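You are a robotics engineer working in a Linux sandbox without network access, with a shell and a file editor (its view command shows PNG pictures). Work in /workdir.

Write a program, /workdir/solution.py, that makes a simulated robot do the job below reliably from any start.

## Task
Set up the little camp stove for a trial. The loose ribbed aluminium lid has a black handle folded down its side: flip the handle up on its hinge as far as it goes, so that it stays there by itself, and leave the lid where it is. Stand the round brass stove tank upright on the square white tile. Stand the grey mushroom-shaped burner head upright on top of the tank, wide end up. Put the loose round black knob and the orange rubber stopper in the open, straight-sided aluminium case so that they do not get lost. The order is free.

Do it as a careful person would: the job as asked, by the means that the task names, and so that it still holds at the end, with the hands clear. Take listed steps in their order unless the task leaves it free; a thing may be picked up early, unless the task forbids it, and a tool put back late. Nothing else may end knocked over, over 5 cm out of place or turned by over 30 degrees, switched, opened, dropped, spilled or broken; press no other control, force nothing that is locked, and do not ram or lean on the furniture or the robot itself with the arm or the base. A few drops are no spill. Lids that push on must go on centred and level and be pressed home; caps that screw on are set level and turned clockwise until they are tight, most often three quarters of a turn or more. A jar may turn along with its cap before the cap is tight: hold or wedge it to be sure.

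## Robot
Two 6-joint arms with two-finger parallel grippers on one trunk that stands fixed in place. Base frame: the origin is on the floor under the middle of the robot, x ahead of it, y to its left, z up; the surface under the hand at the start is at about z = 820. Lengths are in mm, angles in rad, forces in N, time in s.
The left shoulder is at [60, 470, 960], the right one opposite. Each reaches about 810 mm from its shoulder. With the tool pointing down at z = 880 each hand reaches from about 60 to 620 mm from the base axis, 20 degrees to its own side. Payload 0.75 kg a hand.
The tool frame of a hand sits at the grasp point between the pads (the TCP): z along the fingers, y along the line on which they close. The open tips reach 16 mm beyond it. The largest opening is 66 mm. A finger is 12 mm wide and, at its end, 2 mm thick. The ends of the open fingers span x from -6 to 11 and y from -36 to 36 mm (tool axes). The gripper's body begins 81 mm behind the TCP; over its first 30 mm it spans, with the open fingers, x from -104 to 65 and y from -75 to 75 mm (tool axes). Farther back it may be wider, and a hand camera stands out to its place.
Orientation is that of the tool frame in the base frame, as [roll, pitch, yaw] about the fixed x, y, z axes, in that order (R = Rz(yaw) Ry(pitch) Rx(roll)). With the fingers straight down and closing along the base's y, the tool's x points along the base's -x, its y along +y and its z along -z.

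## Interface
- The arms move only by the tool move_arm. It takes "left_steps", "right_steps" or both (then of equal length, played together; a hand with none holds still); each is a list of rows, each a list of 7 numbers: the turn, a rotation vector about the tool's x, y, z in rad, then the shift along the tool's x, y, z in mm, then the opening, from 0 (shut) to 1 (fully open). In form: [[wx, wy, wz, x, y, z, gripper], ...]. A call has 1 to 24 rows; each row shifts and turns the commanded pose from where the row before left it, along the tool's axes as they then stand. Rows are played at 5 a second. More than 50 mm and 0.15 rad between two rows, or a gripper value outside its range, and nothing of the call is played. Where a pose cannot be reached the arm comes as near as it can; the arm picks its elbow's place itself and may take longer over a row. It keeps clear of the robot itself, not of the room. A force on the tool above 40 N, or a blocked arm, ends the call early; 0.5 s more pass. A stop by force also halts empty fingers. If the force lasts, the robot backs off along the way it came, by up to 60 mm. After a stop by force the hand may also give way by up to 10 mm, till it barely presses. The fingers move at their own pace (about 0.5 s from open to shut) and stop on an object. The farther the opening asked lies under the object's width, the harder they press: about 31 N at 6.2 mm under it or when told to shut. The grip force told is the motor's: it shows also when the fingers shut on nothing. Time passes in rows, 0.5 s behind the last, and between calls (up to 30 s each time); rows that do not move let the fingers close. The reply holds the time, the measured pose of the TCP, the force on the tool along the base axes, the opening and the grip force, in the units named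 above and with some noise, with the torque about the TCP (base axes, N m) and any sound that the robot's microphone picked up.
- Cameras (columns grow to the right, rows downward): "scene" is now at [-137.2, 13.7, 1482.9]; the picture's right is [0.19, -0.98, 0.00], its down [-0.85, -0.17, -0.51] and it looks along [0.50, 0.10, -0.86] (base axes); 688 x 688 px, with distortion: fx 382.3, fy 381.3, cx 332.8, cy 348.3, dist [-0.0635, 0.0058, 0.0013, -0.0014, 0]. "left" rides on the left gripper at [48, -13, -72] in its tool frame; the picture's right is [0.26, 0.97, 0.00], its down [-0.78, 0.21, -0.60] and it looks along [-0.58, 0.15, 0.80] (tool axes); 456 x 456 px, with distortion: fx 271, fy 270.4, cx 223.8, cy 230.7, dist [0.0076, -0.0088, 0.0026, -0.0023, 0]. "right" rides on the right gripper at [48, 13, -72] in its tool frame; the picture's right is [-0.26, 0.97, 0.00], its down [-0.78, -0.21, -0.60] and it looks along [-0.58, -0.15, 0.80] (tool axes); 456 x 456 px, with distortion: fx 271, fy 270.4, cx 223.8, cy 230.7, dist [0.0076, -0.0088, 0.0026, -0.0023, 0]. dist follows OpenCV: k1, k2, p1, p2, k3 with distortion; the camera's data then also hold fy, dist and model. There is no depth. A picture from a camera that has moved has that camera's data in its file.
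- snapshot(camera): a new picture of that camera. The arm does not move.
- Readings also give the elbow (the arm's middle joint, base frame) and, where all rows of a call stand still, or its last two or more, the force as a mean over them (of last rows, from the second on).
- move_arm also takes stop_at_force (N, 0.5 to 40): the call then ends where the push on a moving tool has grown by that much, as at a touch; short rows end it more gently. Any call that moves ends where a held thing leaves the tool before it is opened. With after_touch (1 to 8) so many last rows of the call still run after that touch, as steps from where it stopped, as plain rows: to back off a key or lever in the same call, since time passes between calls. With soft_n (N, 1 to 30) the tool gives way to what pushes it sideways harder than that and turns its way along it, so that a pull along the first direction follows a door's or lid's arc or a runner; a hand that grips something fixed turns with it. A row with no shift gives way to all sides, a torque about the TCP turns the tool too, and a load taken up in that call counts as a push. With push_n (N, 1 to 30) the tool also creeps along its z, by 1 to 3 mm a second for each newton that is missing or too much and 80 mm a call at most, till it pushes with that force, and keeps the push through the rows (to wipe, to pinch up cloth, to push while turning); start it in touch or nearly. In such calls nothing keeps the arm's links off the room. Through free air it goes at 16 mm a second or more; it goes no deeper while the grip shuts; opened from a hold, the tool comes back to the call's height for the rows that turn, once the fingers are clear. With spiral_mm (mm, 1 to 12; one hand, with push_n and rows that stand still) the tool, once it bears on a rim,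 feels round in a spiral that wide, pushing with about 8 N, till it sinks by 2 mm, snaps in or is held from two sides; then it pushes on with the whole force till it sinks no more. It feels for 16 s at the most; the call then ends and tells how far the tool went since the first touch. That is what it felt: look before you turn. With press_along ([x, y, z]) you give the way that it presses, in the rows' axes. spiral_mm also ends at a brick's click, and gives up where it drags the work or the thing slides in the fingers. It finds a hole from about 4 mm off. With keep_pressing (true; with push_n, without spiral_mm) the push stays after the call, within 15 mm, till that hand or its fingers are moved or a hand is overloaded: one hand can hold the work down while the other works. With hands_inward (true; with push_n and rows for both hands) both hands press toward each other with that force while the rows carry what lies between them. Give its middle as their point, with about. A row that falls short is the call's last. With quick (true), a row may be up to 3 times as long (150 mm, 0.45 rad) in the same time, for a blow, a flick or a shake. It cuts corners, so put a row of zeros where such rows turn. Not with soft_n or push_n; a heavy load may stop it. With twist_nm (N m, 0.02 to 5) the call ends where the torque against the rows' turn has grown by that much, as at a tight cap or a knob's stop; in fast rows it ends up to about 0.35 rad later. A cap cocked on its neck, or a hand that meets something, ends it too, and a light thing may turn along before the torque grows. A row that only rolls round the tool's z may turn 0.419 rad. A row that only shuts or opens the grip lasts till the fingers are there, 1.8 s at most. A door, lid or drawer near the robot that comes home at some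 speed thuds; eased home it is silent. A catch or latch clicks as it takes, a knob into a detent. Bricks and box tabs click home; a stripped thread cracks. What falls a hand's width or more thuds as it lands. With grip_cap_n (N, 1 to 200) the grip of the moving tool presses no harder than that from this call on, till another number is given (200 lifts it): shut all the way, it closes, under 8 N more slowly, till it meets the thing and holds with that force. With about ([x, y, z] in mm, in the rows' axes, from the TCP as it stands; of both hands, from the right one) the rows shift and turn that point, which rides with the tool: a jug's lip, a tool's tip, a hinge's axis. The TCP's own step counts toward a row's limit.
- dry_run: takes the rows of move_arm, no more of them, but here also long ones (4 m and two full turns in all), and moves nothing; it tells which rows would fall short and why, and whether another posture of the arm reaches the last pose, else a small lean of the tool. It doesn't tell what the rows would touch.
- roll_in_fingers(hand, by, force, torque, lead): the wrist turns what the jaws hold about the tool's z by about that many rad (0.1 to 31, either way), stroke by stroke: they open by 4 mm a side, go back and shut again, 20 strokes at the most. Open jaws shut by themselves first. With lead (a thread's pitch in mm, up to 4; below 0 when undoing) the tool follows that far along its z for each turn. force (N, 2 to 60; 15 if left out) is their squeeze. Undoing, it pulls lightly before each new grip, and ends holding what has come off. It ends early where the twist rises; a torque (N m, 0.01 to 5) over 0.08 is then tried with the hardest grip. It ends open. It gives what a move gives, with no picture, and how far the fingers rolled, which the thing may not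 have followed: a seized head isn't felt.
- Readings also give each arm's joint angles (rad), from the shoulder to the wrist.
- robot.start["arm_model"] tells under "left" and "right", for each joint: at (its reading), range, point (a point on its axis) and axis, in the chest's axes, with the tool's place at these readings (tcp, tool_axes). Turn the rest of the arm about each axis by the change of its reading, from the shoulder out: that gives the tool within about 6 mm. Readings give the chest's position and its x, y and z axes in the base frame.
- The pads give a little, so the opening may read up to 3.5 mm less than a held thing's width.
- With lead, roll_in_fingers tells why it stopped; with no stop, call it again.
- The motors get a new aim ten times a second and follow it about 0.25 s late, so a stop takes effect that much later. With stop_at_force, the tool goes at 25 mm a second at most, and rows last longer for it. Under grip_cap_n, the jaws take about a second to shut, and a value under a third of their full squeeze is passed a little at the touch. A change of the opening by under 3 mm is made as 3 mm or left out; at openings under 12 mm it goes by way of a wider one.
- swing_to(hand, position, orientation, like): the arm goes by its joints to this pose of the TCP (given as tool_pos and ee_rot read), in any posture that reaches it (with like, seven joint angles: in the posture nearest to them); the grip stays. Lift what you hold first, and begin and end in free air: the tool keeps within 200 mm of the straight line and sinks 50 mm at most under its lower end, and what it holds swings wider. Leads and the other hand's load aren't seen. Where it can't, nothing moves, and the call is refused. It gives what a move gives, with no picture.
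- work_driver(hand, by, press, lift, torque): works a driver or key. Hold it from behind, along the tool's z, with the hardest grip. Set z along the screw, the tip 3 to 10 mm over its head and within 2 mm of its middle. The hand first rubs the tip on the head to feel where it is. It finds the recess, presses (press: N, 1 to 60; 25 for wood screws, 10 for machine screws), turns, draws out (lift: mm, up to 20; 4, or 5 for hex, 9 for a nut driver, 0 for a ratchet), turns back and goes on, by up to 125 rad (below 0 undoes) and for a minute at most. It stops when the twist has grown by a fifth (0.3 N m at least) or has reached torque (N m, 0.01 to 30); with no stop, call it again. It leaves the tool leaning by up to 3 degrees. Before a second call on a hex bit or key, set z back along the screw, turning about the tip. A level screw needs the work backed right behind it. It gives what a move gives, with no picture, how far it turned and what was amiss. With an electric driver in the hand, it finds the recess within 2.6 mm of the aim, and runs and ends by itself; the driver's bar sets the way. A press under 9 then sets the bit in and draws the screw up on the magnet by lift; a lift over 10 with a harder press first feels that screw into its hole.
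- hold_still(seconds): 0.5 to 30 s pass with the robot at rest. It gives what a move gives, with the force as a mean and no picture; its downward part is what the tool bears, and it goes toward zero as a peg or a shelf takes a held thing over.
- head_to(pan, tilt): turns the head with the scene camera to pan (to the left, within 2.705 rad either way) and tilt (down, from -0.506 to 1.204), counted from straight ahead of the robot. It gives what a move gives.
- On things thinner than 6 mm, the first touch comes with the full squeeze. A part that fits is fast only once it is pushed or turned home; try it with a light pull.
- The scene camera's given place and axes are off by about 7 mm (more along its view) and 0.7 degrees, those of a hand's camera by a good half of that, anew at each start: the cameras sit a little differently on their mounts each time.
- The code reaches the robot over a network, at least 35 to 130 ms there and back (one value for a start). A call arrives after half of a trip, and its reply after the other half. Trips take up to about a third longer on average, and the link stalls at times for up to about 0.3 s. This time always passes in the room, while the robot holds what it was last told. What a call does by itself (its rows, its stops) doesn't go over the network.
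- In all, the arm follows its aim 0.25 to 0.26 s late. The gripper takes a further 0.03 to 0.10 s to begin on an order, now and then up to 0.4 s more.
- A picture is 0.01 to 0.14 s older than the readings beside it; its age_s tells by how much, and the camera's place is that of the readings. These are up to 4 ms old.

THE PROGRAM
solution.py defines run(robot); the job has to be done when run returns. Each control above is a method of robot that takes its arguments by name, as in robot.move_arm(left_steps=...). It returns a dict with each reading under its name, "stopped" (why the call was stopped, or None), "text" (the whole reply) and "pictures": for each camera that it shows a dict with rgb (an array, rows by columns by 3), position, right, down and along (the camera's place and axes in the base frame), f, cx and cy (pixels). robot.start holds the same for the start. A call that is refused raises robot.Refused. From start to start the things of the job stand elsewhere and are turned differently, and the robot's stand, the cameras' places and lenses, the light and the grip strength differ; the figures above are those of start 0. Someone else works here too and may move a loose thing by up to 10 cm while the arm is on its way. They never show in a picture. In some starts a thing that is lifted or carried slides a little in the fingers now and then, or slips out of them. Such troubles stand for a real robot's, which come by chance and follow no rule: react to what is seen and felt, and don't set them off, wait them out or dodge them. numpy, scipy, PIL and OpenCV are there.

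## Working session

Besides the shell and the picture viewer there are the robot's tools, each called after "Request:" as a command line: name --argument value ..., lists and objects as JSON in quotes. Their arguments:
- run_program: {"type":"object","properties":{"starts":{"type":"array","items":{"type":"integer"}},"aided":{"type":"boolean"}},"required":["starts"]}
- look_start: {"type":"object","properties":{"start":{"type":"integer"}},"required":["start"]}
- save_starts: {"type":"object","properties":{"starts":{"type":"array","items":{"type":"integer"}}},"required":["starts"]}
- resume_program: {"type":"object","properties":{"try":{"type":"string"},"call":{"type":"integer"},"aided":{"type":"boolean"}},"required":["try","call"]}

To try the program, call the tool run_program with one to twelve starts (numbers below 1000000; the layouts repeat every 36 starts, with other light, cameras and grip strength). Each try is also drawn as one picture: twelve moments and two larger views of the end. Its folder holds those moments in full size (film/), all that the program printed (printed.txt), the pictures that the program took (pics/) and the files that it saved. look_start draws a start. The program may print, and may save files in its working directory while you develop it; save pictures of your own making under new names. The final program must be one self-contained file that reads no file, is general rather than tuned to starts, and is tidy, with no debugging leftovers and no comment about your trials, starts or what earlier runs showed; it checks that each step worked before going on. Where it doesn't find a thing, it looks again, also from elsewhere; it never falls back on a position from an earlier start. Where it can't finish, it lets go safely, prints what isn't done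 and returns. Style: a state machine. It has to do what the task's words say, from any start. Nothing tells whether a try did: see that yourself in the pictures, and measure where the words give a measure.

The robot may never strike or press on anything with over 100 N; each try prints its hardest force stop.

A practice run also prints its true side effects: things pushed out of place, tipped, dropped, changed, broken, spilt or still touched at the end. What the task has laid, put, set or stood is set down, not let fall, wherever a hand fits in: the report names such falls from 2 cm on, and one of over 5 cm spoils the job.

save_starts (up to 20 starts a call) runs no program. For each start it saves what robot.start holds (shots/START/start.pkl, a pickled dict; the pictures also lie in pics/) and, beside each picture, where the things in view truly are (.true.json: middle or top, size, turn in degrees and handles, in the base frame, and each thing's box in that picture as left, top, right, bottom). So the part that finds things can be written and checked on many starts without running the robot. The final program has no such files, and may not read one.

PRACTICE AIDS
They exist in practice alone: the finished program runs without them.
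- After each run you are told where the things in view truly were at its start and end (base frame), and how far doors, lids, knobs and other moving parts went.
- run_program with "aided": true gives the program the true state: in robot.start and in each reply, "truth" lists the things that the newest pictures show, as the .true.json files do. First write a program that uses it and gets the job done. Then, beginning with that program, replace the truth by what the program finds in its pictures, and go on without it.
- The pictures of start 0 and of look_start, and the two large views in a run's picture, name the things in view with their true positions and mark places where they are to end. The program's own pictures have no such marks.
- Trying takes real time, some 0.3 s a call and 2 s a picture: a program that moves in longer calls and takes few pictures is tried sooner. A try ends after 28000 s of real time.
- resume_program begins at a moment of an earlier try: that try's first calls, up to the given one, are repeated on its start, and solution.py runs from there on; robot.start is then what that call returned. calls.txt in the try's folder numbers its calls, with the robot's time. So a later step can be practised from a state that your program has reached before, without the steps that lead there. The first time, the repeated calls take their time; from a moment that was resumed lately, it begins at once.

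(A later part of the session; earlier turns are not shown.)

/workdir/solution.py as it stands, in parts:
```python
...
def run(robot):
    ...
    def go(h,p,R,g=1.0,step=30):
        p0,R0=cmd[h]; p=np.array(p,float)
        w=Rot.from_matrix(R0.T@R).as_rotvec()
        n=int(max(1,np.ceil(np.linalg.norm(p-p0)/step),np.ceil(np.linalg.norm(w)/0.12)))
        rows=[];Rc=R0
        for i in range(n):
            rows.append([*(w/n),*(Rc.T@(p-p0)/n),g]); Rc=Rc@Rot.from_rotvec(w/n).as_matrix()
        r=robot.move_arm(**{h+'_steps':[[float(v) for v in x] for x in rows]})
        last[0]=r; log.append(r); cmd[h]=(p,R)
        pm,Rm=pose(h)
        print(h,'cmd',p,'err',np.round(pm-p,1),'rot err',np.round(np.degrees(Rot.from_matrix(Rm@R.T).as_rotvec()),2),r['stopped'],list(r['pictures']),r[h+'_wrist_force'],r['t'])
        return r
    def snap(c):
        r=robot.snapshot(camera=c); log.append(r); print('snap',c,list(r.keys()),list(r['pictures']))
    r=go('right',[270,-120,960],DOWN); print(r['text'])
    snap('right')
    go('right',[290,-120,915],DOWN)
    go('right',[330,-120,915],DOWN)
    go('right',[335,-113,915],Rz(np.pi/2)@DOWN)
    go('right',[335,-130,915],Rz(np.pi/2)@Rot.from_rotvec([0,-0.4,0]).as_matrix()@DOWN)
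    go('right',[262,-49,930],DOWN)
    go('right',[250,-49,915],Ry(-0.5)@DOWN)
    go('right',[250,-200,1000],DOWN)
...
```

Request:
run_program --starts '[0]' --aided true

```text
start 0: the program ran to its end; ended at 25 s after 16 calls; force stops 0; side effects: ribbed tin handle was not taken as far as it goes; picture: runs/003_start0/film.png
truly, at the start (base frame, mm): stove case handle middle [338.0, -112.0, 860.0], turned to -0.0 degrees (shut 0.0, open 90.0); stove knob middle [276.0, -152.0, 829.0], turned -54.0 degrees; ribbed stove case middle [410.0, 80.0, 857.0], turned -90.0 degrees; rubber stopper middle [324.0, 62.0, 833.0], turned 178.0 degrees; small brass stove tank middle [262.0, -49.0, 853.0], turned 86.0 degrees; glue drip tile middle [365.0, 348.0, 823.0], turned -160.0 degrees; stove burner head middle [351.0, 210.0, 845.0], turned 55.0 degrees; ribbed stove case cover middle [390.0, -100.0, 849.0], turned -90.0 degrees; pump plunger middle [530.0, 0.0, 830.0], slid to 0.0 (shut 0.0, open 90.0); brass hand pump middle [530.0, 70.0, 830.0], turned 90.0 degrees; wire brush middle [450.0, -320.0, 840.0], turned -82.0 degrees; lighter trigger middle [574.0, -9.0, 829.0], slid to -0.0 (shut 0.0, open 9.0); filler cap middle [563.0, 397.0, 968.0], turned -90.0 degrees; long gas lighter middle [586.0, -33.0, 829.0], turned -90.0 degrees; fuel valve wheel middle [654.0, 324.0, 989.0], turned to 0.0 degrees (shut 0.0, open 180.0)
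truly, at the end (base frame, mm): stove case handle middle [338.0, -112.0, 860.0], turned to -0.0 degrees (shut 0.0, open 90.0); stove knob middle [276.0, -152.0, 829.0], turned -54.0 degrees; ribbed stove case middle [410.0, 80.0, 857.0], turned -90.0 degrees; rubber stopper middle [324.0, 62.0, 833.0], turned 178.0 degrees; small brass stove tank middle [262.0, -49.0, 853.0], turned 86.0 degrees; glue drip tile middle [365.0, 348.0, 823.0], turned -160.0 degrees; stove burner head middle [351.0, 210.0, 845.0], turned 55.0 degrees; brass hand pump middle [530.0, 70.0, 830.0], turned 90.0 degrees; pump plunger middle [530.0, 0.0, 830.0], slid to 0.0 (shut 0.0, open 90.0); ribbed stove case cover middle [390.0, -100.0, 849.0], turned -90.0 degrees; lighter trigger middle [574.0, -9.0, 829.0], slid to -0.0 (shut 0.0, open 9.0); long gas lighter middle [586.0, -33.0, 829.0], turned -90.0 degrees; wire brush middle [450.0, -320.0, 840.0], turned -82.0 degrees; steel parts dish middle [710.0, 70.0, 841.0], turned -90.0 degrees; fuel valve wheel middle [654.0, 324.0, 989.0], turned to 0.0 degrees (shut 0.0, open 180.0); filler cap middle [563.0, 397.0, 968.0], turned -90.0 degrees
truly, parts that move: stove case handle turns from 0 (shut) to 90 (open) degrees: -0 at the start, -0 to -0 on the way, -0 at the end; pump plunger slides from 0 (shut) to 90 (open) mm: 0 at the start, 0 to 0 on the way, 0 at the end; lighter trigger slides from 0 (shut) to 9 (open) mm: -0 at the start, -0 to -0 on the way, -0 at the end; fuel valve wheel turns from 0 (shut) to 180 (open) degrees: 0 at the start, 0 to 0 on the way, 0 at the end; generator jam nut turns from 0 (shut) to 1440 (open) degrees: 0 at the start, 0 to 0 on the way, 0 at the end
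right cmd [ 270. -120.  960.] err [-0.4  1.7 -1.7] rot err [-0.49  0.29  0.21] None [] [6.4, 12.0, 1.7] 1.6
t: 1.6
left_tool_pos: [260.5, 128.6, 1103.8]
left_ee_rot: [3.131, -0.005, 3.14]
left_wrist_force: [-0.8, 0.6, 0.9]
left_ft_torque: [-0.02, 0.12, -0.01]
left_finger_gap: 65.9
left_grasp_force: 0.1
left_joint angles: [1.04, 0.148, 0.0, 1.236, 0.0, 1.768, 1.038]
left_elbow: [111.9, 380.8, 1248.1]
right_tool_pos: [269.6, -118.3, 958.3]
right_ee_rot: [-3.133, -0.005, -3.138]
right_wrist_force: [6.4, 12.0, 1.7]
right_ft_torque: [-0.24, 0.04, 0.02]
right_finger_gap: 65.9
right_grasp_force: 0.2
right_joint angles: [1.033, 0.218, 0.0, 1.628, 0.0, 1.306, 1.03]
right_elbow: [123.2, -364.0, 1240.0]
right joints allow a turn about the tool's z of: [1.92, -4.014]
chest position: [0.1, -0.0, 959.9]
chest axes: [[1.0, 0.0, 0.0], [0.0, 1.0, 0.0], [0.0, 0.0, 1.0]]
head pan, tilt: [0.194, 1.04]
snap right ['stopped', 'text', 'taken', 'truth', 'pictures'] ['right']
right cmd [ 290. -120.  915.] err [-0.6  2.8  8.8] rot err [ 0.78 -0.4   0.21] None [] [-0.2, 1.4, 6.0] 2.7
right cmd [ 330. -120.  915.] err [-2.   0.3  5. ] rot err [ 0.49 -0.23  0.21] None [] [-10.5, -11.7, -0.7] 3.7
right cmd [ 335. -113.  915.] err [-0.9 -0.8  4.2] rot err [ 0.4   0.02 -0.3 ] None [] [-10.0, -13.6, -2.4] 7.2
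right cmd [ 335. -130.  915.] err [-0.5  0.5 -9.5] rot err [-1.09  1.04  0.42] None [] [11.5, 11.8, -4.1] 8.6
right cmd [262. -49. 930.] err [ 1.1 -2.4  3.4] rot err [ 0.38 -0.63  0.09] None [] [-6.4, -14.9, -1.2] 11.9
right cmd [250. -49. 915.] err [ 1.6 -1.  -8.7] rot err [-1.14  0.57 -0.12] None [] [4.6, 16.6, -0.8] 13.5
right cmd [ 250. -200. 1000.] err [ 3.6  3.1 -4.9] rot err [-0.49  0.11  0.38] None [] [7.7, 13.1, 0.7] 15.4
left cmd [351. 210. 960.] err [-0.8  0.1  9. ] rot err [-0.61 -0.4  -0.21] None [] [0.4, -0.7, 5.2] 17.4
left cmd [340. 210. 900.] err [ 0.7 -0.2 -2.3] rot err [0.38 0.75 0.58] None [] [7.0, -9.6, -1.6] 19.0
left cmd [300. 210. 860.] err [ 1.7 -3.   7.4] rot err [-1.52  0.21  0.54] None [] [1.1, -0.7, 5.9] 20.0
left cmd [300. 210. 960.] err [-2.   1.   1.6] rot err [-0.32 -0.8  -0.09] None [] [-8.3, 8.8, -2.4] 21.7
left cmd [324.  62. 920.] err [-0.6  1.6  2.9] rot err [-0.21 -0.29  0.03] None [] [-9.8, 15.4, -2.2] 23.5
left cmd [400.  80. 950.] err [-3.4  0.6  3.6] rot err [-0.09 -0.29  0.09] None [] [-13.9, 16.3, -4.7] 24.7
snap scene ['stopped', 'text', 'taken', 'truth', 'pictures'] ['scene']
```

```bash
cd /workdir; sed -i "s/^        return r$/        snap(h); return r/" solution.py; sed -i "s/; print('snap',c,list(r.keys()),list(r\['pictures'\]))//" solution.py; sed -i "s/; print(r\['text'\])//; /^    snap('right')/d" solution.py; ls -R runs | head -40
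```

```text
runs:
003_start0

runs/003_start0:
calls.txt
film
film.png
log.pkl
pics
printed.txt
solution.py

runs/003_start0/film:
00_0s.png
01_7s.png
02_7s.png
03_14s.png
04_14s.png
05_19s.png
06_19s.png
07_25s.png
08_25s.png
09_25s.png
10_25s.png
11_25s.png

runs/003_start0/pics:
000_left.json
000_left.png
000_right.json
000_right.png
000_scene.json
000_scene.png
002_right.json
002_right.png
020_scene.json
020_scene.png
```

Request:
run_program --starts '[0]' --aided true

```text
start 0: the program ran to its end; ended at 26 s after 29 calls; force stops 0; side effects: ribbed tin handle was not taken as far as it goes; picture: runs/004_start0/film.png
truly, at the start (base frame, mm): stove case handle middle [338.0, -112.0, 860.0], turned to -0.0 degrees (shut 0.0, open 90.0); stove knob middle [276.0, -152.0, 829.0], turned -54.0 degrees; ribbed stove case middle [410.0, 80.0, 857.0], turned -90.0 degrees; rubber stopper middle [324.0, 62.0, 833.0], turned 178.0 degrees; small brass stove tank middle [262.0, -49.0, 853.0], turned 86.0 degrees; glue drip tile middle [365.0, 348.0, 823.0], turned -160.0 degrees; stove burner head middle [351.0, 210.0, 845.0], turned 55.0 degrees; ribbed stove case cover middle [390.0, -100.0, 849.0], turned -90.0 degrees; pump plunger middle [530.0, 0.0, 830.0], slid to 0.0 (shut 0.0, open 90.0); brass hand pump middle [530.0, 70.0, 830.0], turned 90.0 degrees; wire brush middle [450.0, -320.0, 840.0], turned -82.0 degrees; lighter trigger middle [574.0, -9.0, 829.0], slid to -0.0 (shut 0.0, open 9.0); filler cap middle [563.0, 397.0, 968.0], turned -90.0 degrees; long gas lighter middle [586.0, -33.0, 829.0], turned -90.0 degrees; fuel valve wheel middle [654.0, 324.0, 989.0], turned to 0.0 degrees (shut 0.0, open 180.0)
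truly, at the end (base frame, mm): stove case handle middle [338.0, -112.0, 860.0], turned to -0.0 degrees (shut 0.0, open 90.0); stove knob middle [276.0, -152.0, 829.0], turned -54.0 degrees; ribbed stove case middle [410.0, 80.0, 857.0], turned -90.0 degrees; rubber stopper middle [324.0, 62.0, 833.0], turned 178.0 degrees; small brass stove tank middle [262.0, -49.0, 853.0], turned 86.0 degrees; glue drip tile middle [365.0, 348.0, 823.0], turned -160.0 degrees; stove burner head middle [351.0, 210.0, 845.0], turned 55.0 degrees; brass hand pump middle [530.0, 70.0, 830.0], turned 90.0 degrees; pump plunger middle [530.0, 0.0, 830.0], slid to 0.0 (shut 0.0, open 90.0); ribbed stove case cover middle [390.0, -100.0, 849.0], turned -90.0 degrees; lighter trigger middle [574.0, -9.0, 829.0], slid to -0.0 (shut 0.0, open 9.0); long gas lighter middle [586.0, -33.0, 829.0], turned -90.0 degrees; wire brush middle [450.0, -320.0, 840.0], turned -82.0 degrees; steel parts dish middle [710.0, 70.0, 841.0], turned -90.0 degrees; fuel valve wheel middle [654.0, 324.0, 989.0], turned to 0.0 degrees (shut 0.0, open 180.0); filler cap middle [563.0, 397.0, 968.0], turned -90.0 degrees
truly, parts that move: stove case handle turns from 0 (shut) to 90 (open) degrees: -0 at the start, -0 to -0 on the way, -0 at the end; pump plunger slides from 0 (shut) to 90 (open) mm: 0 at the start, 0 to 0 on the way, 0 at the end; lighter trigger slides from 0 (shut) to 9 (open) mm: -0 at the start, -0 to -0 on the way, -0 at the end; fuel valve wheel turns from 0 (shut) to 180 (open) degrees: 0 at the start, 0 to 0 on the way, 0 at the end; generator jam nut turns from 0 (shut) to 1440 (open) degrees: 0 at the start, 0 to 0 on the way, 0 at the end; lantern bail turns from 0 (shut) to 160 (open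) degrees: -0 at the start, -0 to -0 on the way, -0 at the end
right cmd [ 270. -120.  960.] err [-0.5  1.5 -1.7] rot err [-0.61  0.4   0.21] None [] [5.8, 11.5, 2.3] 1.6
right cmd [ 290. -120.  915.] err [0.  2.6 8.6] rot err [ 0.66 -0.4   0.21] None [] [-0.6, 1.6, 6.4] 2.7
right cmd [ 330. -120.  915.] err [-2.6  0.4  4.2] rot err [ 0.38 -0.11  0.21] None [] [-11.1, -12.3, -2.3] 3.8
right cmd [ 335. -113.  915.] err [-0.6 -0.4  4.3] rot err [ 0.57 -0.21 -0.41] None [] [-3.6, -3.5, 1.6] 7.3
right cmd [ 335. -130.  915.] err [-0.3  0.8 -9.2] rot err [-1.09  1.09  0.27] None [] [10.1, 11.2, -2.5] 8.8
right cmd [262. -49. 930.] err [ 1.3 -1.8  3.6] rot err [ 0.49 -0.46  0.49] None [] [-7.0, -14.7, -2.1] 12.2
right cmd [250. -49. 915.] err [  0.7  -1.6 -10.1] rot err [-1.24  0.62 -0.06] None [] [4.9, 17.9, -3.6] 13.9
right cmd [ 250. -200. 1000.] err [ 4.1  4.1 -5.1] rot err [-0.43 -0.11  0.09] None [] [8.0, 12.5, 0.9] 15.8
left cmd [351. 210. 960.] err [-1.2 -0.4  9.5] rot err [-0.61 -0.46 -0.09] None [] [0.7, -0.8, 6.0] 17.9
left cmd [340. 210. 900.] err [ 0.1  0.8 -3.5] rot err [0.53 0.86 0.61] None [] [8.0, -10.7, -2.2] 19.6
left cmd [300. 210. 860.] err [ 0.9 -2.8  7.5] rot err [-1.29 -0.13  0.32] None [] [1.9, -0.3, 5.9] 20.8
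left cmd [300. 210. 960.] err [-1.9  1.2  1.8] rot err [-0.49 -0.52 -0.09] None [] [-7.4, 8.0, -2.7] 22.6
left cmd [324.  62. 920.] err [-0.9  1.6  2.7] rot err [-0.44  0.   -0.03] None [] [-8.4, 15.3, -2.9] 24.7
left cmd [400.  80. 950.] err [-3.  -0.2  3.6] rot err [-0.32 -0.11  0.09] None [] [-13.7, 16.3, -4.2] 26.0
```

```bash
cd /workdir; cat > tmp/mont.py <<'E'
import sys,glob
from PIL import Image, ImageDraw
def mont(files,out,cols=4,size=456):
    rows=(len(files)+cols-1)//cols
    W=Image.new('RGB',(cols*size,rows*size))
    for i,f in enumerate(files):
        im=Image.open(f).convert('RGB').resize((size,size),Image.LANCZOS)
        ImageDraw.Draw(im).text((3,3),f.split('/')[-1],fill=(255,255,0))
        W.paste(im,((i%cols)*size,(i//cols)*size))
    W.save(out)
if __name__=='__main__':
    mont(sys.argv[4:],sys.argv[1],int(sys.argv[2]),int(sys.argv[3]))
E
ls runs/004_start0/pics; python3 tmp/mont.py tmp/a.png 3 600 $(ls runs/004_start0/pics/*right.png | sed -n 2,7p);  python3 tmp/mont.py tmp/b.png 3 600 $(ls runs/004_start0/pics/*right.png | sed -n 8p) $(ls runs/004_start0/pics/*left.png | sed -n '2,4p;6,7p')
```

```text
000_left.json
000_left.png
000_right.json
000_right.png
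000_scene.json
000_scene.png
002_right.json
002_right.png
004_right.json
004_right.png
006_right.json
006_right.png
009_right.json
009_right.png
011_right.json
011_right.png
013_right.json
013_right.png
016_right.json
016_right.png
018_right.json
018_right.png
021_left.json
021_left.png
023_left.json
023_left.png
025_left.json
025_left.png
027_left.json
027_left.png
030_left.json
030_left.png
032_left.json
032_left.png
033_scene.json
033_scene.png
```

View /workdir/tmp/a.png

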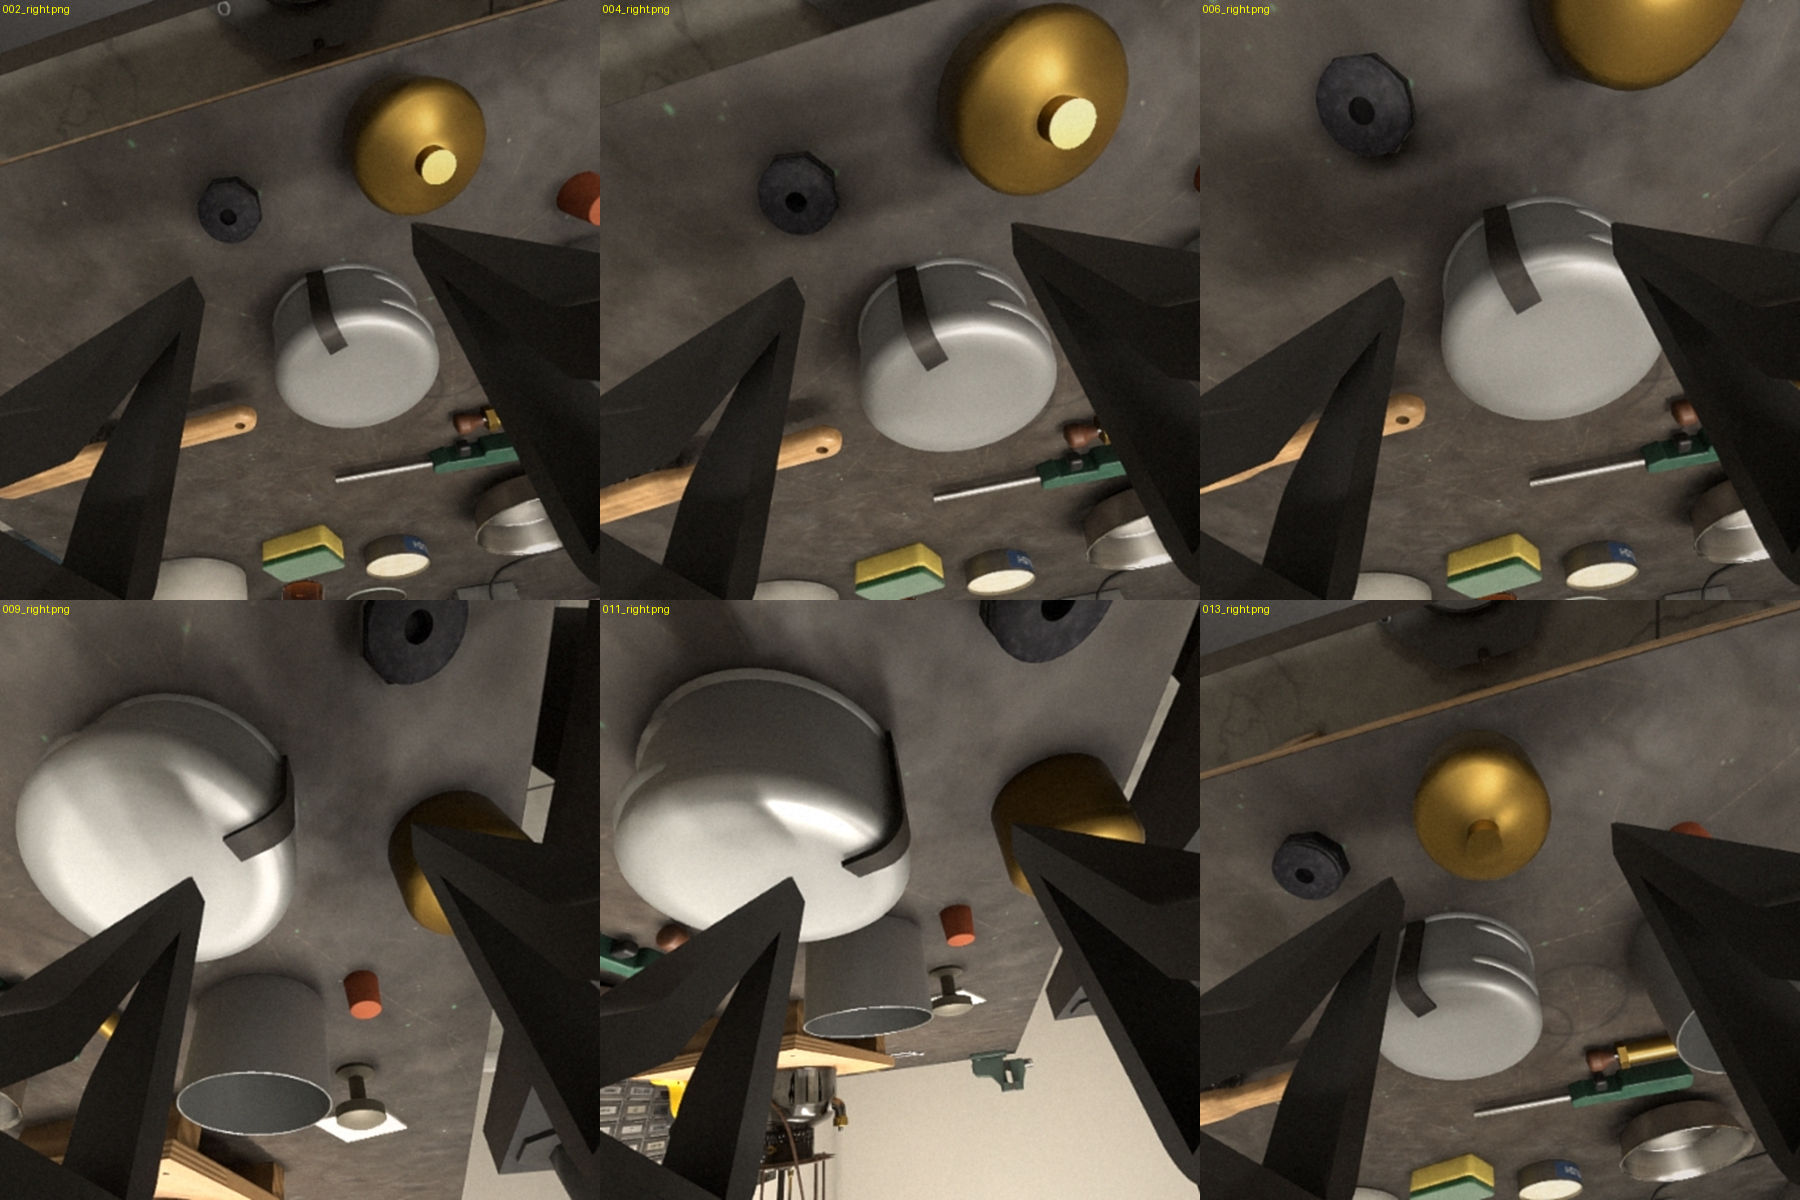

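View /workdir/tmp/b.png

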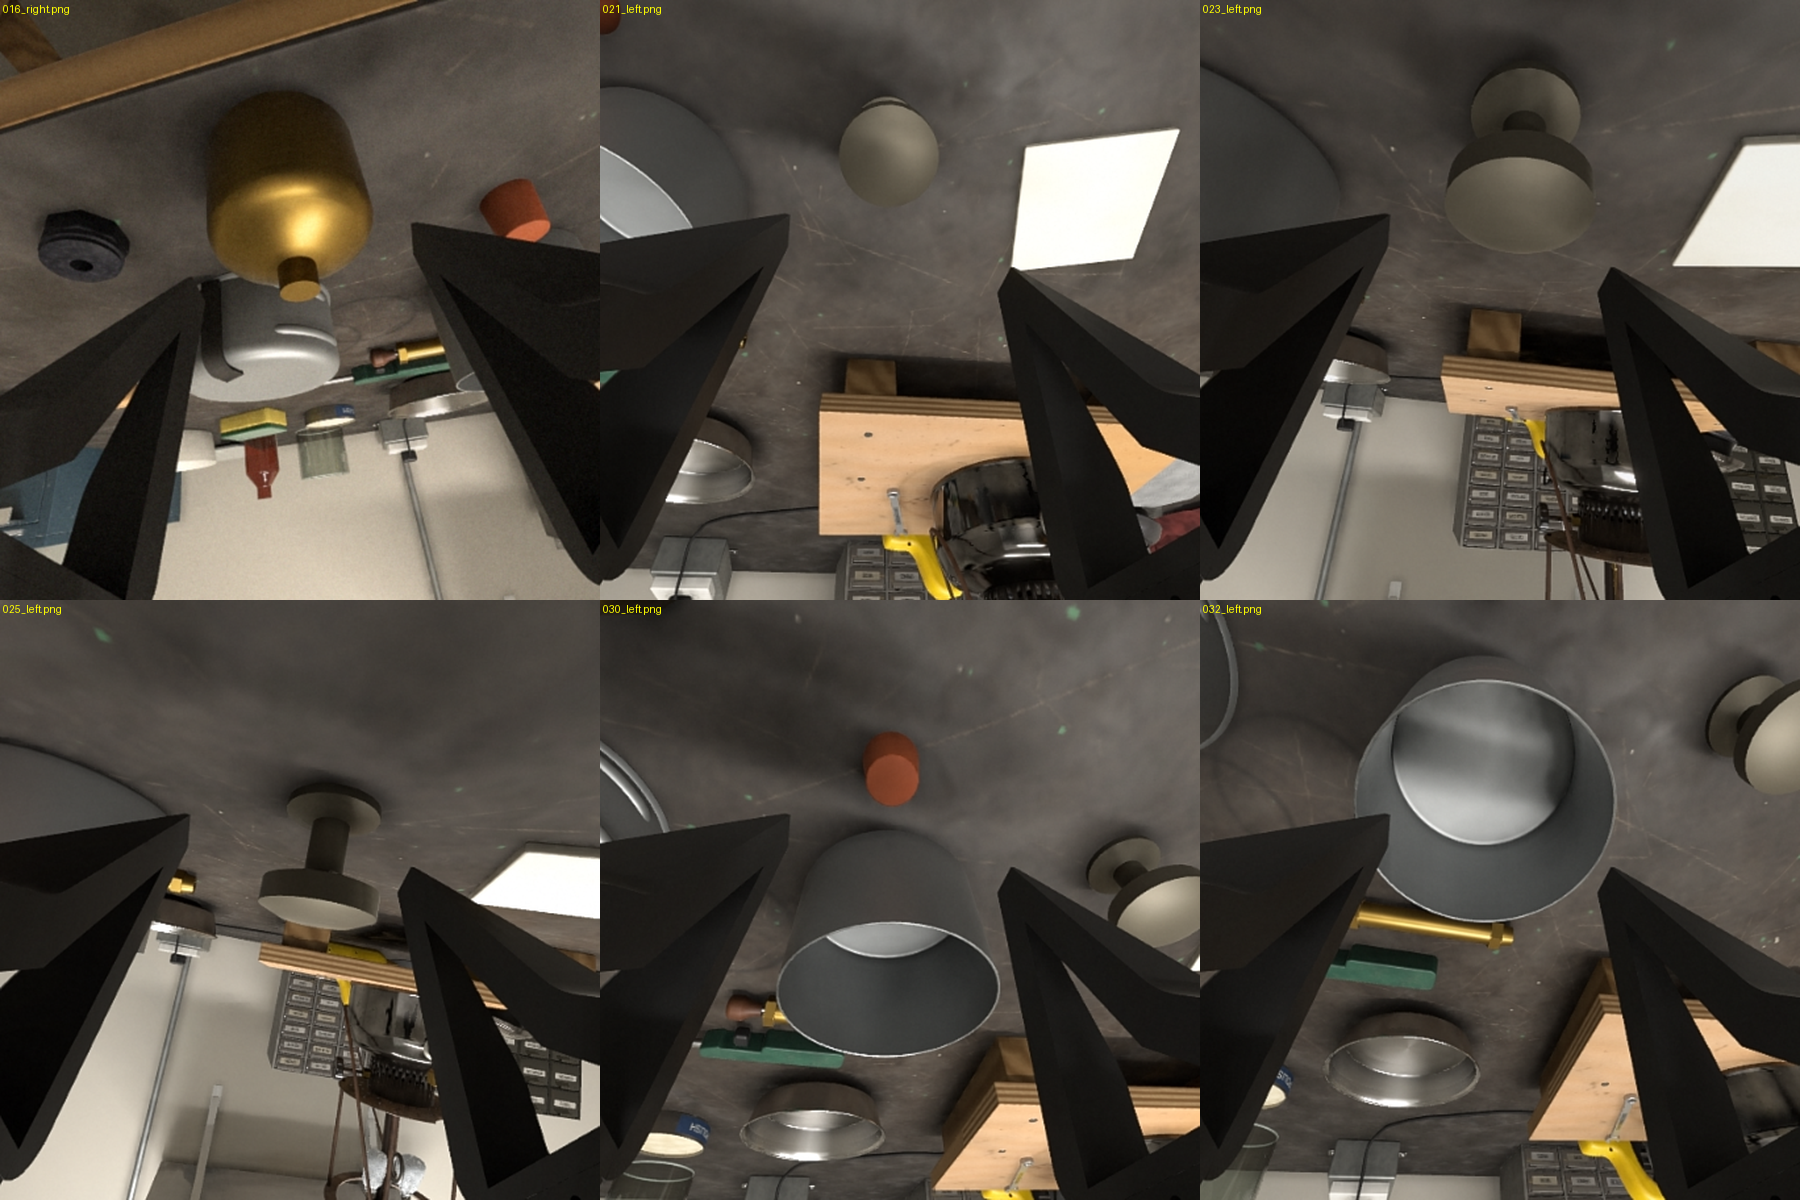

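View /workdir/runs/004_start0/film.png

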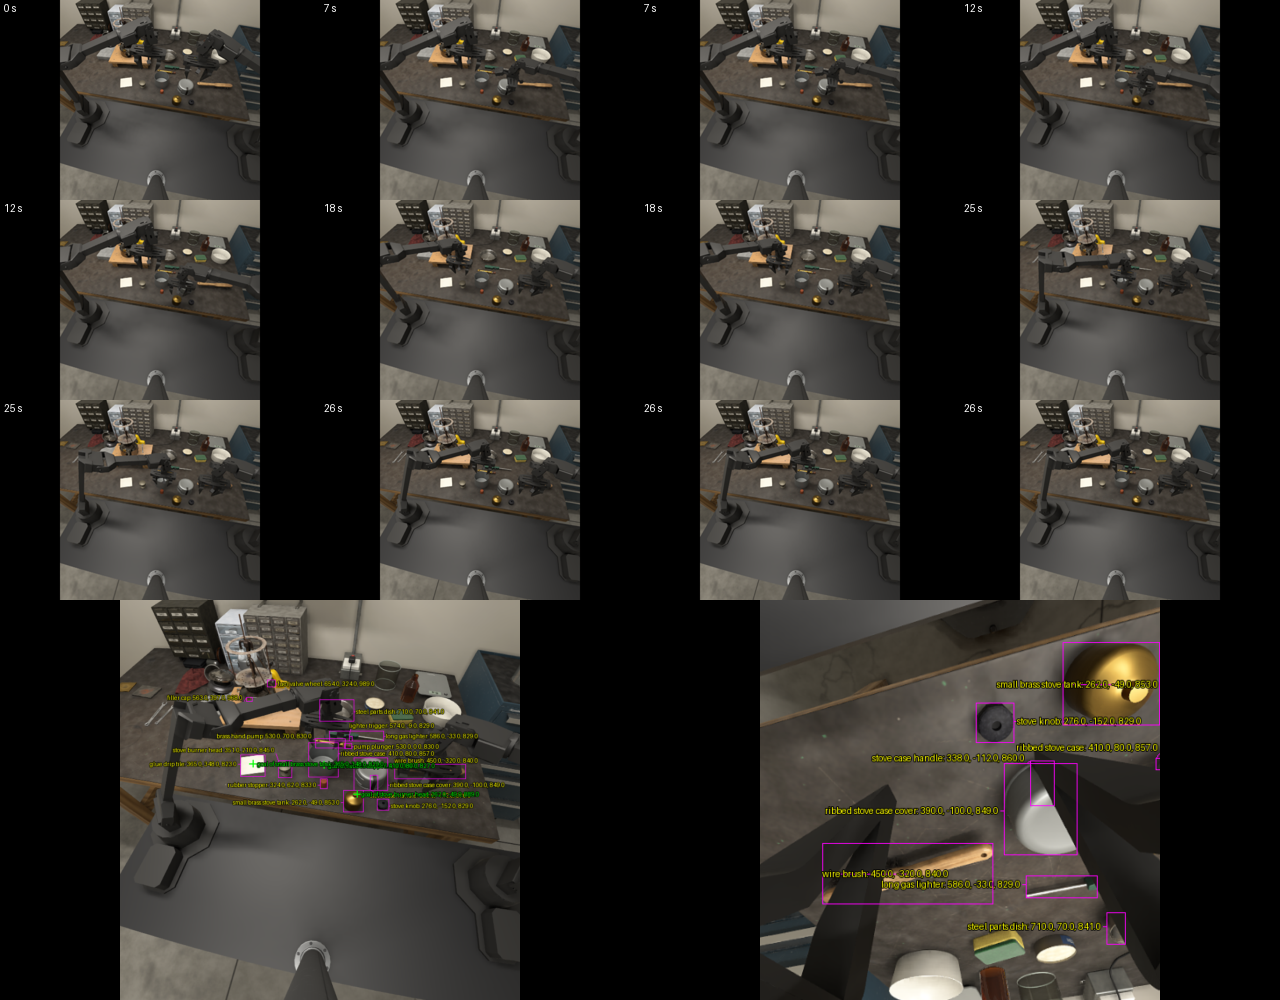

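```bash
cd /workdir; python3 - <<'E'
import importlib
for m in ('torch','sklearn','numba','matplotlib','skimage','mujoco'):
    try: importlib.import_module(m); print(m,'ok')
    except Exception as e: print(m,'no')
E
cat > solution.py <<'E'
import numpy as np, pickle
from scipy.spatial.transform import Rotation as Rot
DOWN=np.diag([-1.,1,-1])
def Rz(a): return Rot.from_rotvec([0,0,a]).as_matrix()
def Ry(a): return Rot.from_rotvec([0,a,0]).as_matrix()
def run(robot):
    log=[]
    last=[robot.start]
    def pose(h):
        r=last[0]; return np.array(r[h+'_tool_pos']),Rot.from_euler('xyz',r[h+'_ee_rot']).as_matrix()
    cmd={h:pose(h) for h in('left','right')}
    def go(h,p,R,g=1.0,step=30,pic=None):
        p0,R0=cmd[h]; p=np.array(p,float)
        w=Rot.from_matrix(R0.T@R).as_rotvec()
        n=int(max(1,np.ceil(np.linalg.norm(p-p0)/step),np.ceil(np.linalg.norm(w)/0.14)))
        rows=[];Rc=R0
        for i in range(n):
            rows.append([*(w/n),*(Rc.T@(p-p0)/n),g]); Rc=Rc@Rot.from_rotvec(w/n).as_matrix()
        r=robot.move_arm(**{h+'_steps':[[float(v) for v in x] for x in rows]})
        last[0]=r; cmd[h]=(p,R)
        pm,Rm=pose(h)
        print(h,'cmd',p,'err',np.round(pm-p,1),'rot err',np.round(np.degrees(Rot.from_matrix(Rm@R.T).as_rotvec()),2),r['stopped'],r[h+'_finger_gap'],r[h+'_wrist_force'],r['t'])
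        if pic: snap(pic)
        return r
    def snap(c):
        last[0]=robot.hold_still(seconds=0.5)
        r=robot.snapshot(camera=c); log.append((c,last[0],r))
    a=np.radians(-60)
    go('right',[400,-120,1020],Rz(a)@DOWN)
    H=Rz(a)@Ry(-1.45)@DOWN
    go('left',[300,90,1070],H,pic='left')
    go('left',[330,30,1070],H,pic='left')
    go('right',[400,-120,1020],Rz(a)@DOWN,g=0.0,pic='left')
    go('right',[400,-120,1020],Rz(a+np.pi/2)@DOWN,g=0.0,pic='left')
    go('right',[400,-120,1020],Rz(a+np.pi)@DOWN,g=0.0,pic='left')
    go('right',[400,-120,1020],Rz(a+np.pi)@DOWN,g=0.6,pic='left')
    go('right',[400,-120,1020],Rz(a+np.pi)@DOWN,g=1.0,pic='left')
    go('left',[300,230,1070],H)
    go('left',[350,340,900],Rz(0)@DOWN)
    for g in (1,0.75,0.5,0.25,0): go('left',[350,340,900],DOWN,g=g,pic='left')
    go('right',[400,-120,1020],Rz(0.1)@DOWN,g=1.0)
    go('right',[350,-120,1020],Ry(-0.9)@DOWN,g=1.0)
    for g in (1,0.75,0.5,0.25,0): go('right',[350,-120,1020],Ry(-0.9)@DOWN,g=g,pic='right')
    pickle.dump((robot.start,log),open('log.pkl','wb'))
E
```

```text
torch no
sklearn no
numba no
matplotlib no
skimage no
mujoco ok
```

Request:
run_program --starts '[0]' --aided true

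```text
start 0: the program ran to its end; ended at 53 s after 56 calls; force stops 0; side effects: ribbed tin handle was not taken as far as it goes; picture: runs/005_start0/film.png
truly, at the start (base frame, mm): stove case handle middle [338.0, -112.0, 860.0], turned to -0.0 degrees (shut 0.0, open 90.0); stove knob middle [276.0, -152.0, 829.0], turned -54.0 degrees; ribbed stove case middle [410.0, 80.0, 857.0], turned -90.0 degrees; rubber stopper middle [324.0, 62.0, 833.0], turned 178.0 degrees; small brass stove tank middle [262.0, -49.0, 853.0], turned 86.0 degrees; glue drip tile middle [365.0, 348.0, 823.0], turned -160.0 degrees; stove burner head middle [351.0, 210.0, 845.0], turned 55.0 degrees; ribbed stove case cover middle [390.0, -100.0, 849.0], turned -90.0 degrees; pump plunger middle [530.0, 0.0, 830.0], slid to 0.0 (shut 0.0, open 90.0); brass hand pump middle [530.0, 70.0, 830.0], turned 90.0 degrees; wire brush middle [450.0, -320.0, 840.0], turned -82.0 degrees; lighter trigger middle [574.0, -9.0, 829.0], slid to -0.0 (shut 0.0, open 9.0); filler cap middle [563.0, 397.0, 968.0], turned -90.0 degrees; long gas lighter middle [586.0, -33.0, 829.0], turned -90.0 degrees; fuel valve wheel middle [654.0, 324.0, 989.0], turned to 0.0 degrees (shut 0.0, open 180.0)
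truly, at the end (base frame, mm): stove case handle middle [338.0, -112.0, 860.0], turned to -0.0 degrees (shut 0.0, open 90.0); stove knob middle [276.0, -152.0, 829.0], turned -54.0 degrees; ribbed stove case middle [410.0, 80.0, 857.0], turned -90.0 degrees; rubber stopper middle [324.0, 62.0, 833.0], turned 178.0 degrees; small brass stove tank middle [262.0, -49.0, 853.0], turned 86.0 degrees; glue drip tile middle [365.0, 348.0, 823.0], turned -160.0 degrees; stove burner head middle [351.0, 210.0, 845.0], turned 55.0 degrees; ribbed stove case cover middle [390.0, -100.0, 849.0], turned -90.0 degrees; pump plunger middle [530.0, 0.0, 830.0], slid to 0.0 (shut 0.0, open 90.0); wire brush middle [450.0, -320.0, 840.0], turned -82.0 degrees; lighter trigger middle [574.0, -9.0, 829.0], slid to -0.0 (shut 0.0, open 9.0); brass hand pump middle [530.0, 70.0, 830.0], turned 90.0 degrees; long gas lighter middle [586.0, -33.0, 829.0], turned -90.0 degrees; fuel valve wheel middle [654.0, 324.0, 989.0], turned to 0.0 degrees (shut 0.0, open 180.0); looped generator tube middle [630.0, 396.0, 1069.0], turned -90.0 degrees; lantern mantle middle [651.0, 381.0, 1088.0], turned -90.0 degrees
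truly, parts that move: stove case handle turns from 0 (shut) to 90 (open) degrees: -0 at the start, -0 to -0 on the way, -0 at the end; pump plunger slides from 0 (shut) to 90 (open) mm: 0 at the start, 0 to 0 on the way, 0 at the end; lighter trigger slides from 0 (shut) to 9 (open) mm: -0 at the start, -0 to -0 on the way, -0 at the end; fuel valve wheel turns from 0 (shut) to 180 (open) degrees: 0 at the start, 0 to 0 on the way, 0 at the end
right cmd [ 400. -120. 1020.] err [-1.2  0.7  4.2] rot err [0.36 0.17 0.61] None 65.9 [-15.0, -14.6, -7.2] 2.2
left cmd [ 300.   90. 1070.] err [-5.2  4.3  4.7] rot err [ 6.9  12.28  8.19] None 65.9 [3.8, -10.6, -0.2] 5.4
left cmd [ 330.   30. 1070.] err [-3.2 15.  -5.8] rot err [ 6.9  12.15  7.73] None 65.9 [-6.8, 10.5, 1.5] 7.8
right cmd [ 400. -120. 1020.] err [-0.2  0.8  3.3] rot err [0.2  0.22 0.09] None 0.0 [-15.1, -13.9, -7.9] 10.1
right cmd [ 400. -120. 1020.] err [0.2 0.7 0.5] rot err [ 0.28  0.16 -0.17] None 0.0 [-2.0, -2.3, -0.6] 14.3
right cmd [ 400. -120. 1020.] err [0.3 0.4 0.4] rot err [ 0.1   0.16 -0.5 ] None 0.0 [-1.9, -1.9, -0.4] 18.4
right cmd [ 400. -120. 1020.] err [0.6 0.3 0.1] rot err [ 0.05  0.14 -0.22] None 40.2 [-1.1, -1.0, 0.0] 20.6
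right cmd [ 400. -120. 1020.] err [ 0.7  0.6 -0.7] rot err [ 0.16  0.07 -0.22] None 65.9 [6.9, 8.4, 6.0] 22.8
left cmd [ 300.  230. 1070.] err [ -4.5 -72.2  10.7] rot err [ 7.68 12.54  8.63] None 65.9 [7.0, -12.6, -1.1] 25.7
left cmd [350. 340. 900.] err [ -53.2 -179.7  177.9] rot err [-35.06 -61.55 -39.94] None 65.9 [8.0, -12.4, -0.5] 26.5
left cmd [350. 340. 900.] err [ -53.2 -179.5  177.7] rot err [-35.04 -61.43 -39.93] None 65.9 [7.1, -11.8, -0.4] 27.2
left cmd [350. 340. 900.] err [ -53.5 -178.   175.3] rot err [-34.74 -60.76 -40.22] None 49.9 [4.8, -9.0, -4.8] 29.4
left cmd [350. 340. 900.] err [ -53.  -178.   176.2] rot err [-34.85 -60.92 -40.07] None 33.1 [8.0, -8.8, 1.5] 31.6
left cmd [350. 340. 900.] err [ -53.7 -178.   175.6] rot err [-34.77 -60.83 -40.04] None 16.0 [4.6, -9.9, -2.3] 33.7
left cmd [350. 340. 900.] err [ -53.7 -177.8  175.8] rot err [-34.77 -60.83 -40.04] None 0.0 [3.5, -9.2, -4.1] 35.9
right cmd [ 400. -120. 1020.] err [ 0.5  0.4 -1.9] rot err [0.19 0.19 0.26] None 65.9 [-2.3, -3.3, -1.6] 40.7
right cmd [ 350. -120. 1020.] err [ 1.3  2.2 -8.3] rot err [-0.89  0.85  0.03] None 65.9 [6.7, 14.9, -2.6] 42.6
right cmd [ 350. -120. 1020.] err [ 1.2  1.6 -7.7] rot err [-0.96  0.45  0.1 ] None 65.9 [7.0, 13.6, -2.2] 43.4
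right cmd [ 350. -120. 1020.] err [ 0.9  1.1 -7.4] rot err [-0.99  0.39  0.06] None 49.9 [5.1, 10.7, -2.5] 45.6
right cmd [ 350. -120. 1020.] err [ 1.   1.1 -7.1] rot err [-0.81  0.34 -0.23] None 33.1 [4.4, 8.7, -3.0] 47.7
right cmd [ 350. -120. 1020.] err [ 1.1  0.7 -6.7] rot err [-0.81  0.28 -0.29] None 16.0 [4.4, 7.7, -2.3] 49.9
right cmd [ 350. -120. 1020.] err [ 0.3  0.6 -7. ] rot err [-1.14  0.45 -0.12] None 0.0 [1.6, 8.1, -2.9] 52.1
```

```bash
cd /workdir; python3 - <<'E'
import pickle
s,log=pickle.load(open('runs/005_start0/log.pkl','rb'))
for c,r,p in log[:9]: print(r['left_joint angles'])
E
cat runs/005_start0/calls.txt | cut -c1-200 | sed -n '1,4p;22,27p'; python3 tmp/mont.py tmp/a.png 3 600 $(ls runs/005_start0/pics/*left.png | sed -n 3,8p);  python3 tmp/mont.py tmp/b.png 3 600 $(ls runs/005_start0/pics/*right.png | sed -n 2,6p) $(ls runs/005_start0/pics/*left.png | tail -1)
```

```text
[1.072, -0.253, 0.0, 2.251, -2.142, 0.155, 2.304]
[1.052, -0.045, 0.0, 2.072, -2.379, 0.157, 2.536]
[1.052, -0.045, 0.0, 2.07, -2.379, 0.157, 2.536]
[1.052, -0.044, 0.0, 2.068, -2.379, 0.159, 2.536]
[1.052, -0.044, 0.0, 2.066, -2.379, 0.159, 2.536]
[1.052, -0.044, 0.0, 2.065, -2.379, 0.159, 2.536]
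[1.051, -0.042, 0.0, 2.065, -2.381, 0.159, 2.536]
[0.916, -0.452, 0.0, 2.386, -2.726, -0.003, 2.843]
[0.913, -0.452, 0.0, 2.386, -2.724, -0.017, 2.841]
1 2.2 s move_arm
2 5.4 s move_arm
3 6.5 s hold_still
4 6.6 s snapshot
22 24.1 s snapshot
23 25.7 s move_arm
24 26.5 s move_arm
25 27.2 s move_arm
26 28.3 s hold_still
27 28.4 s snapshot
```

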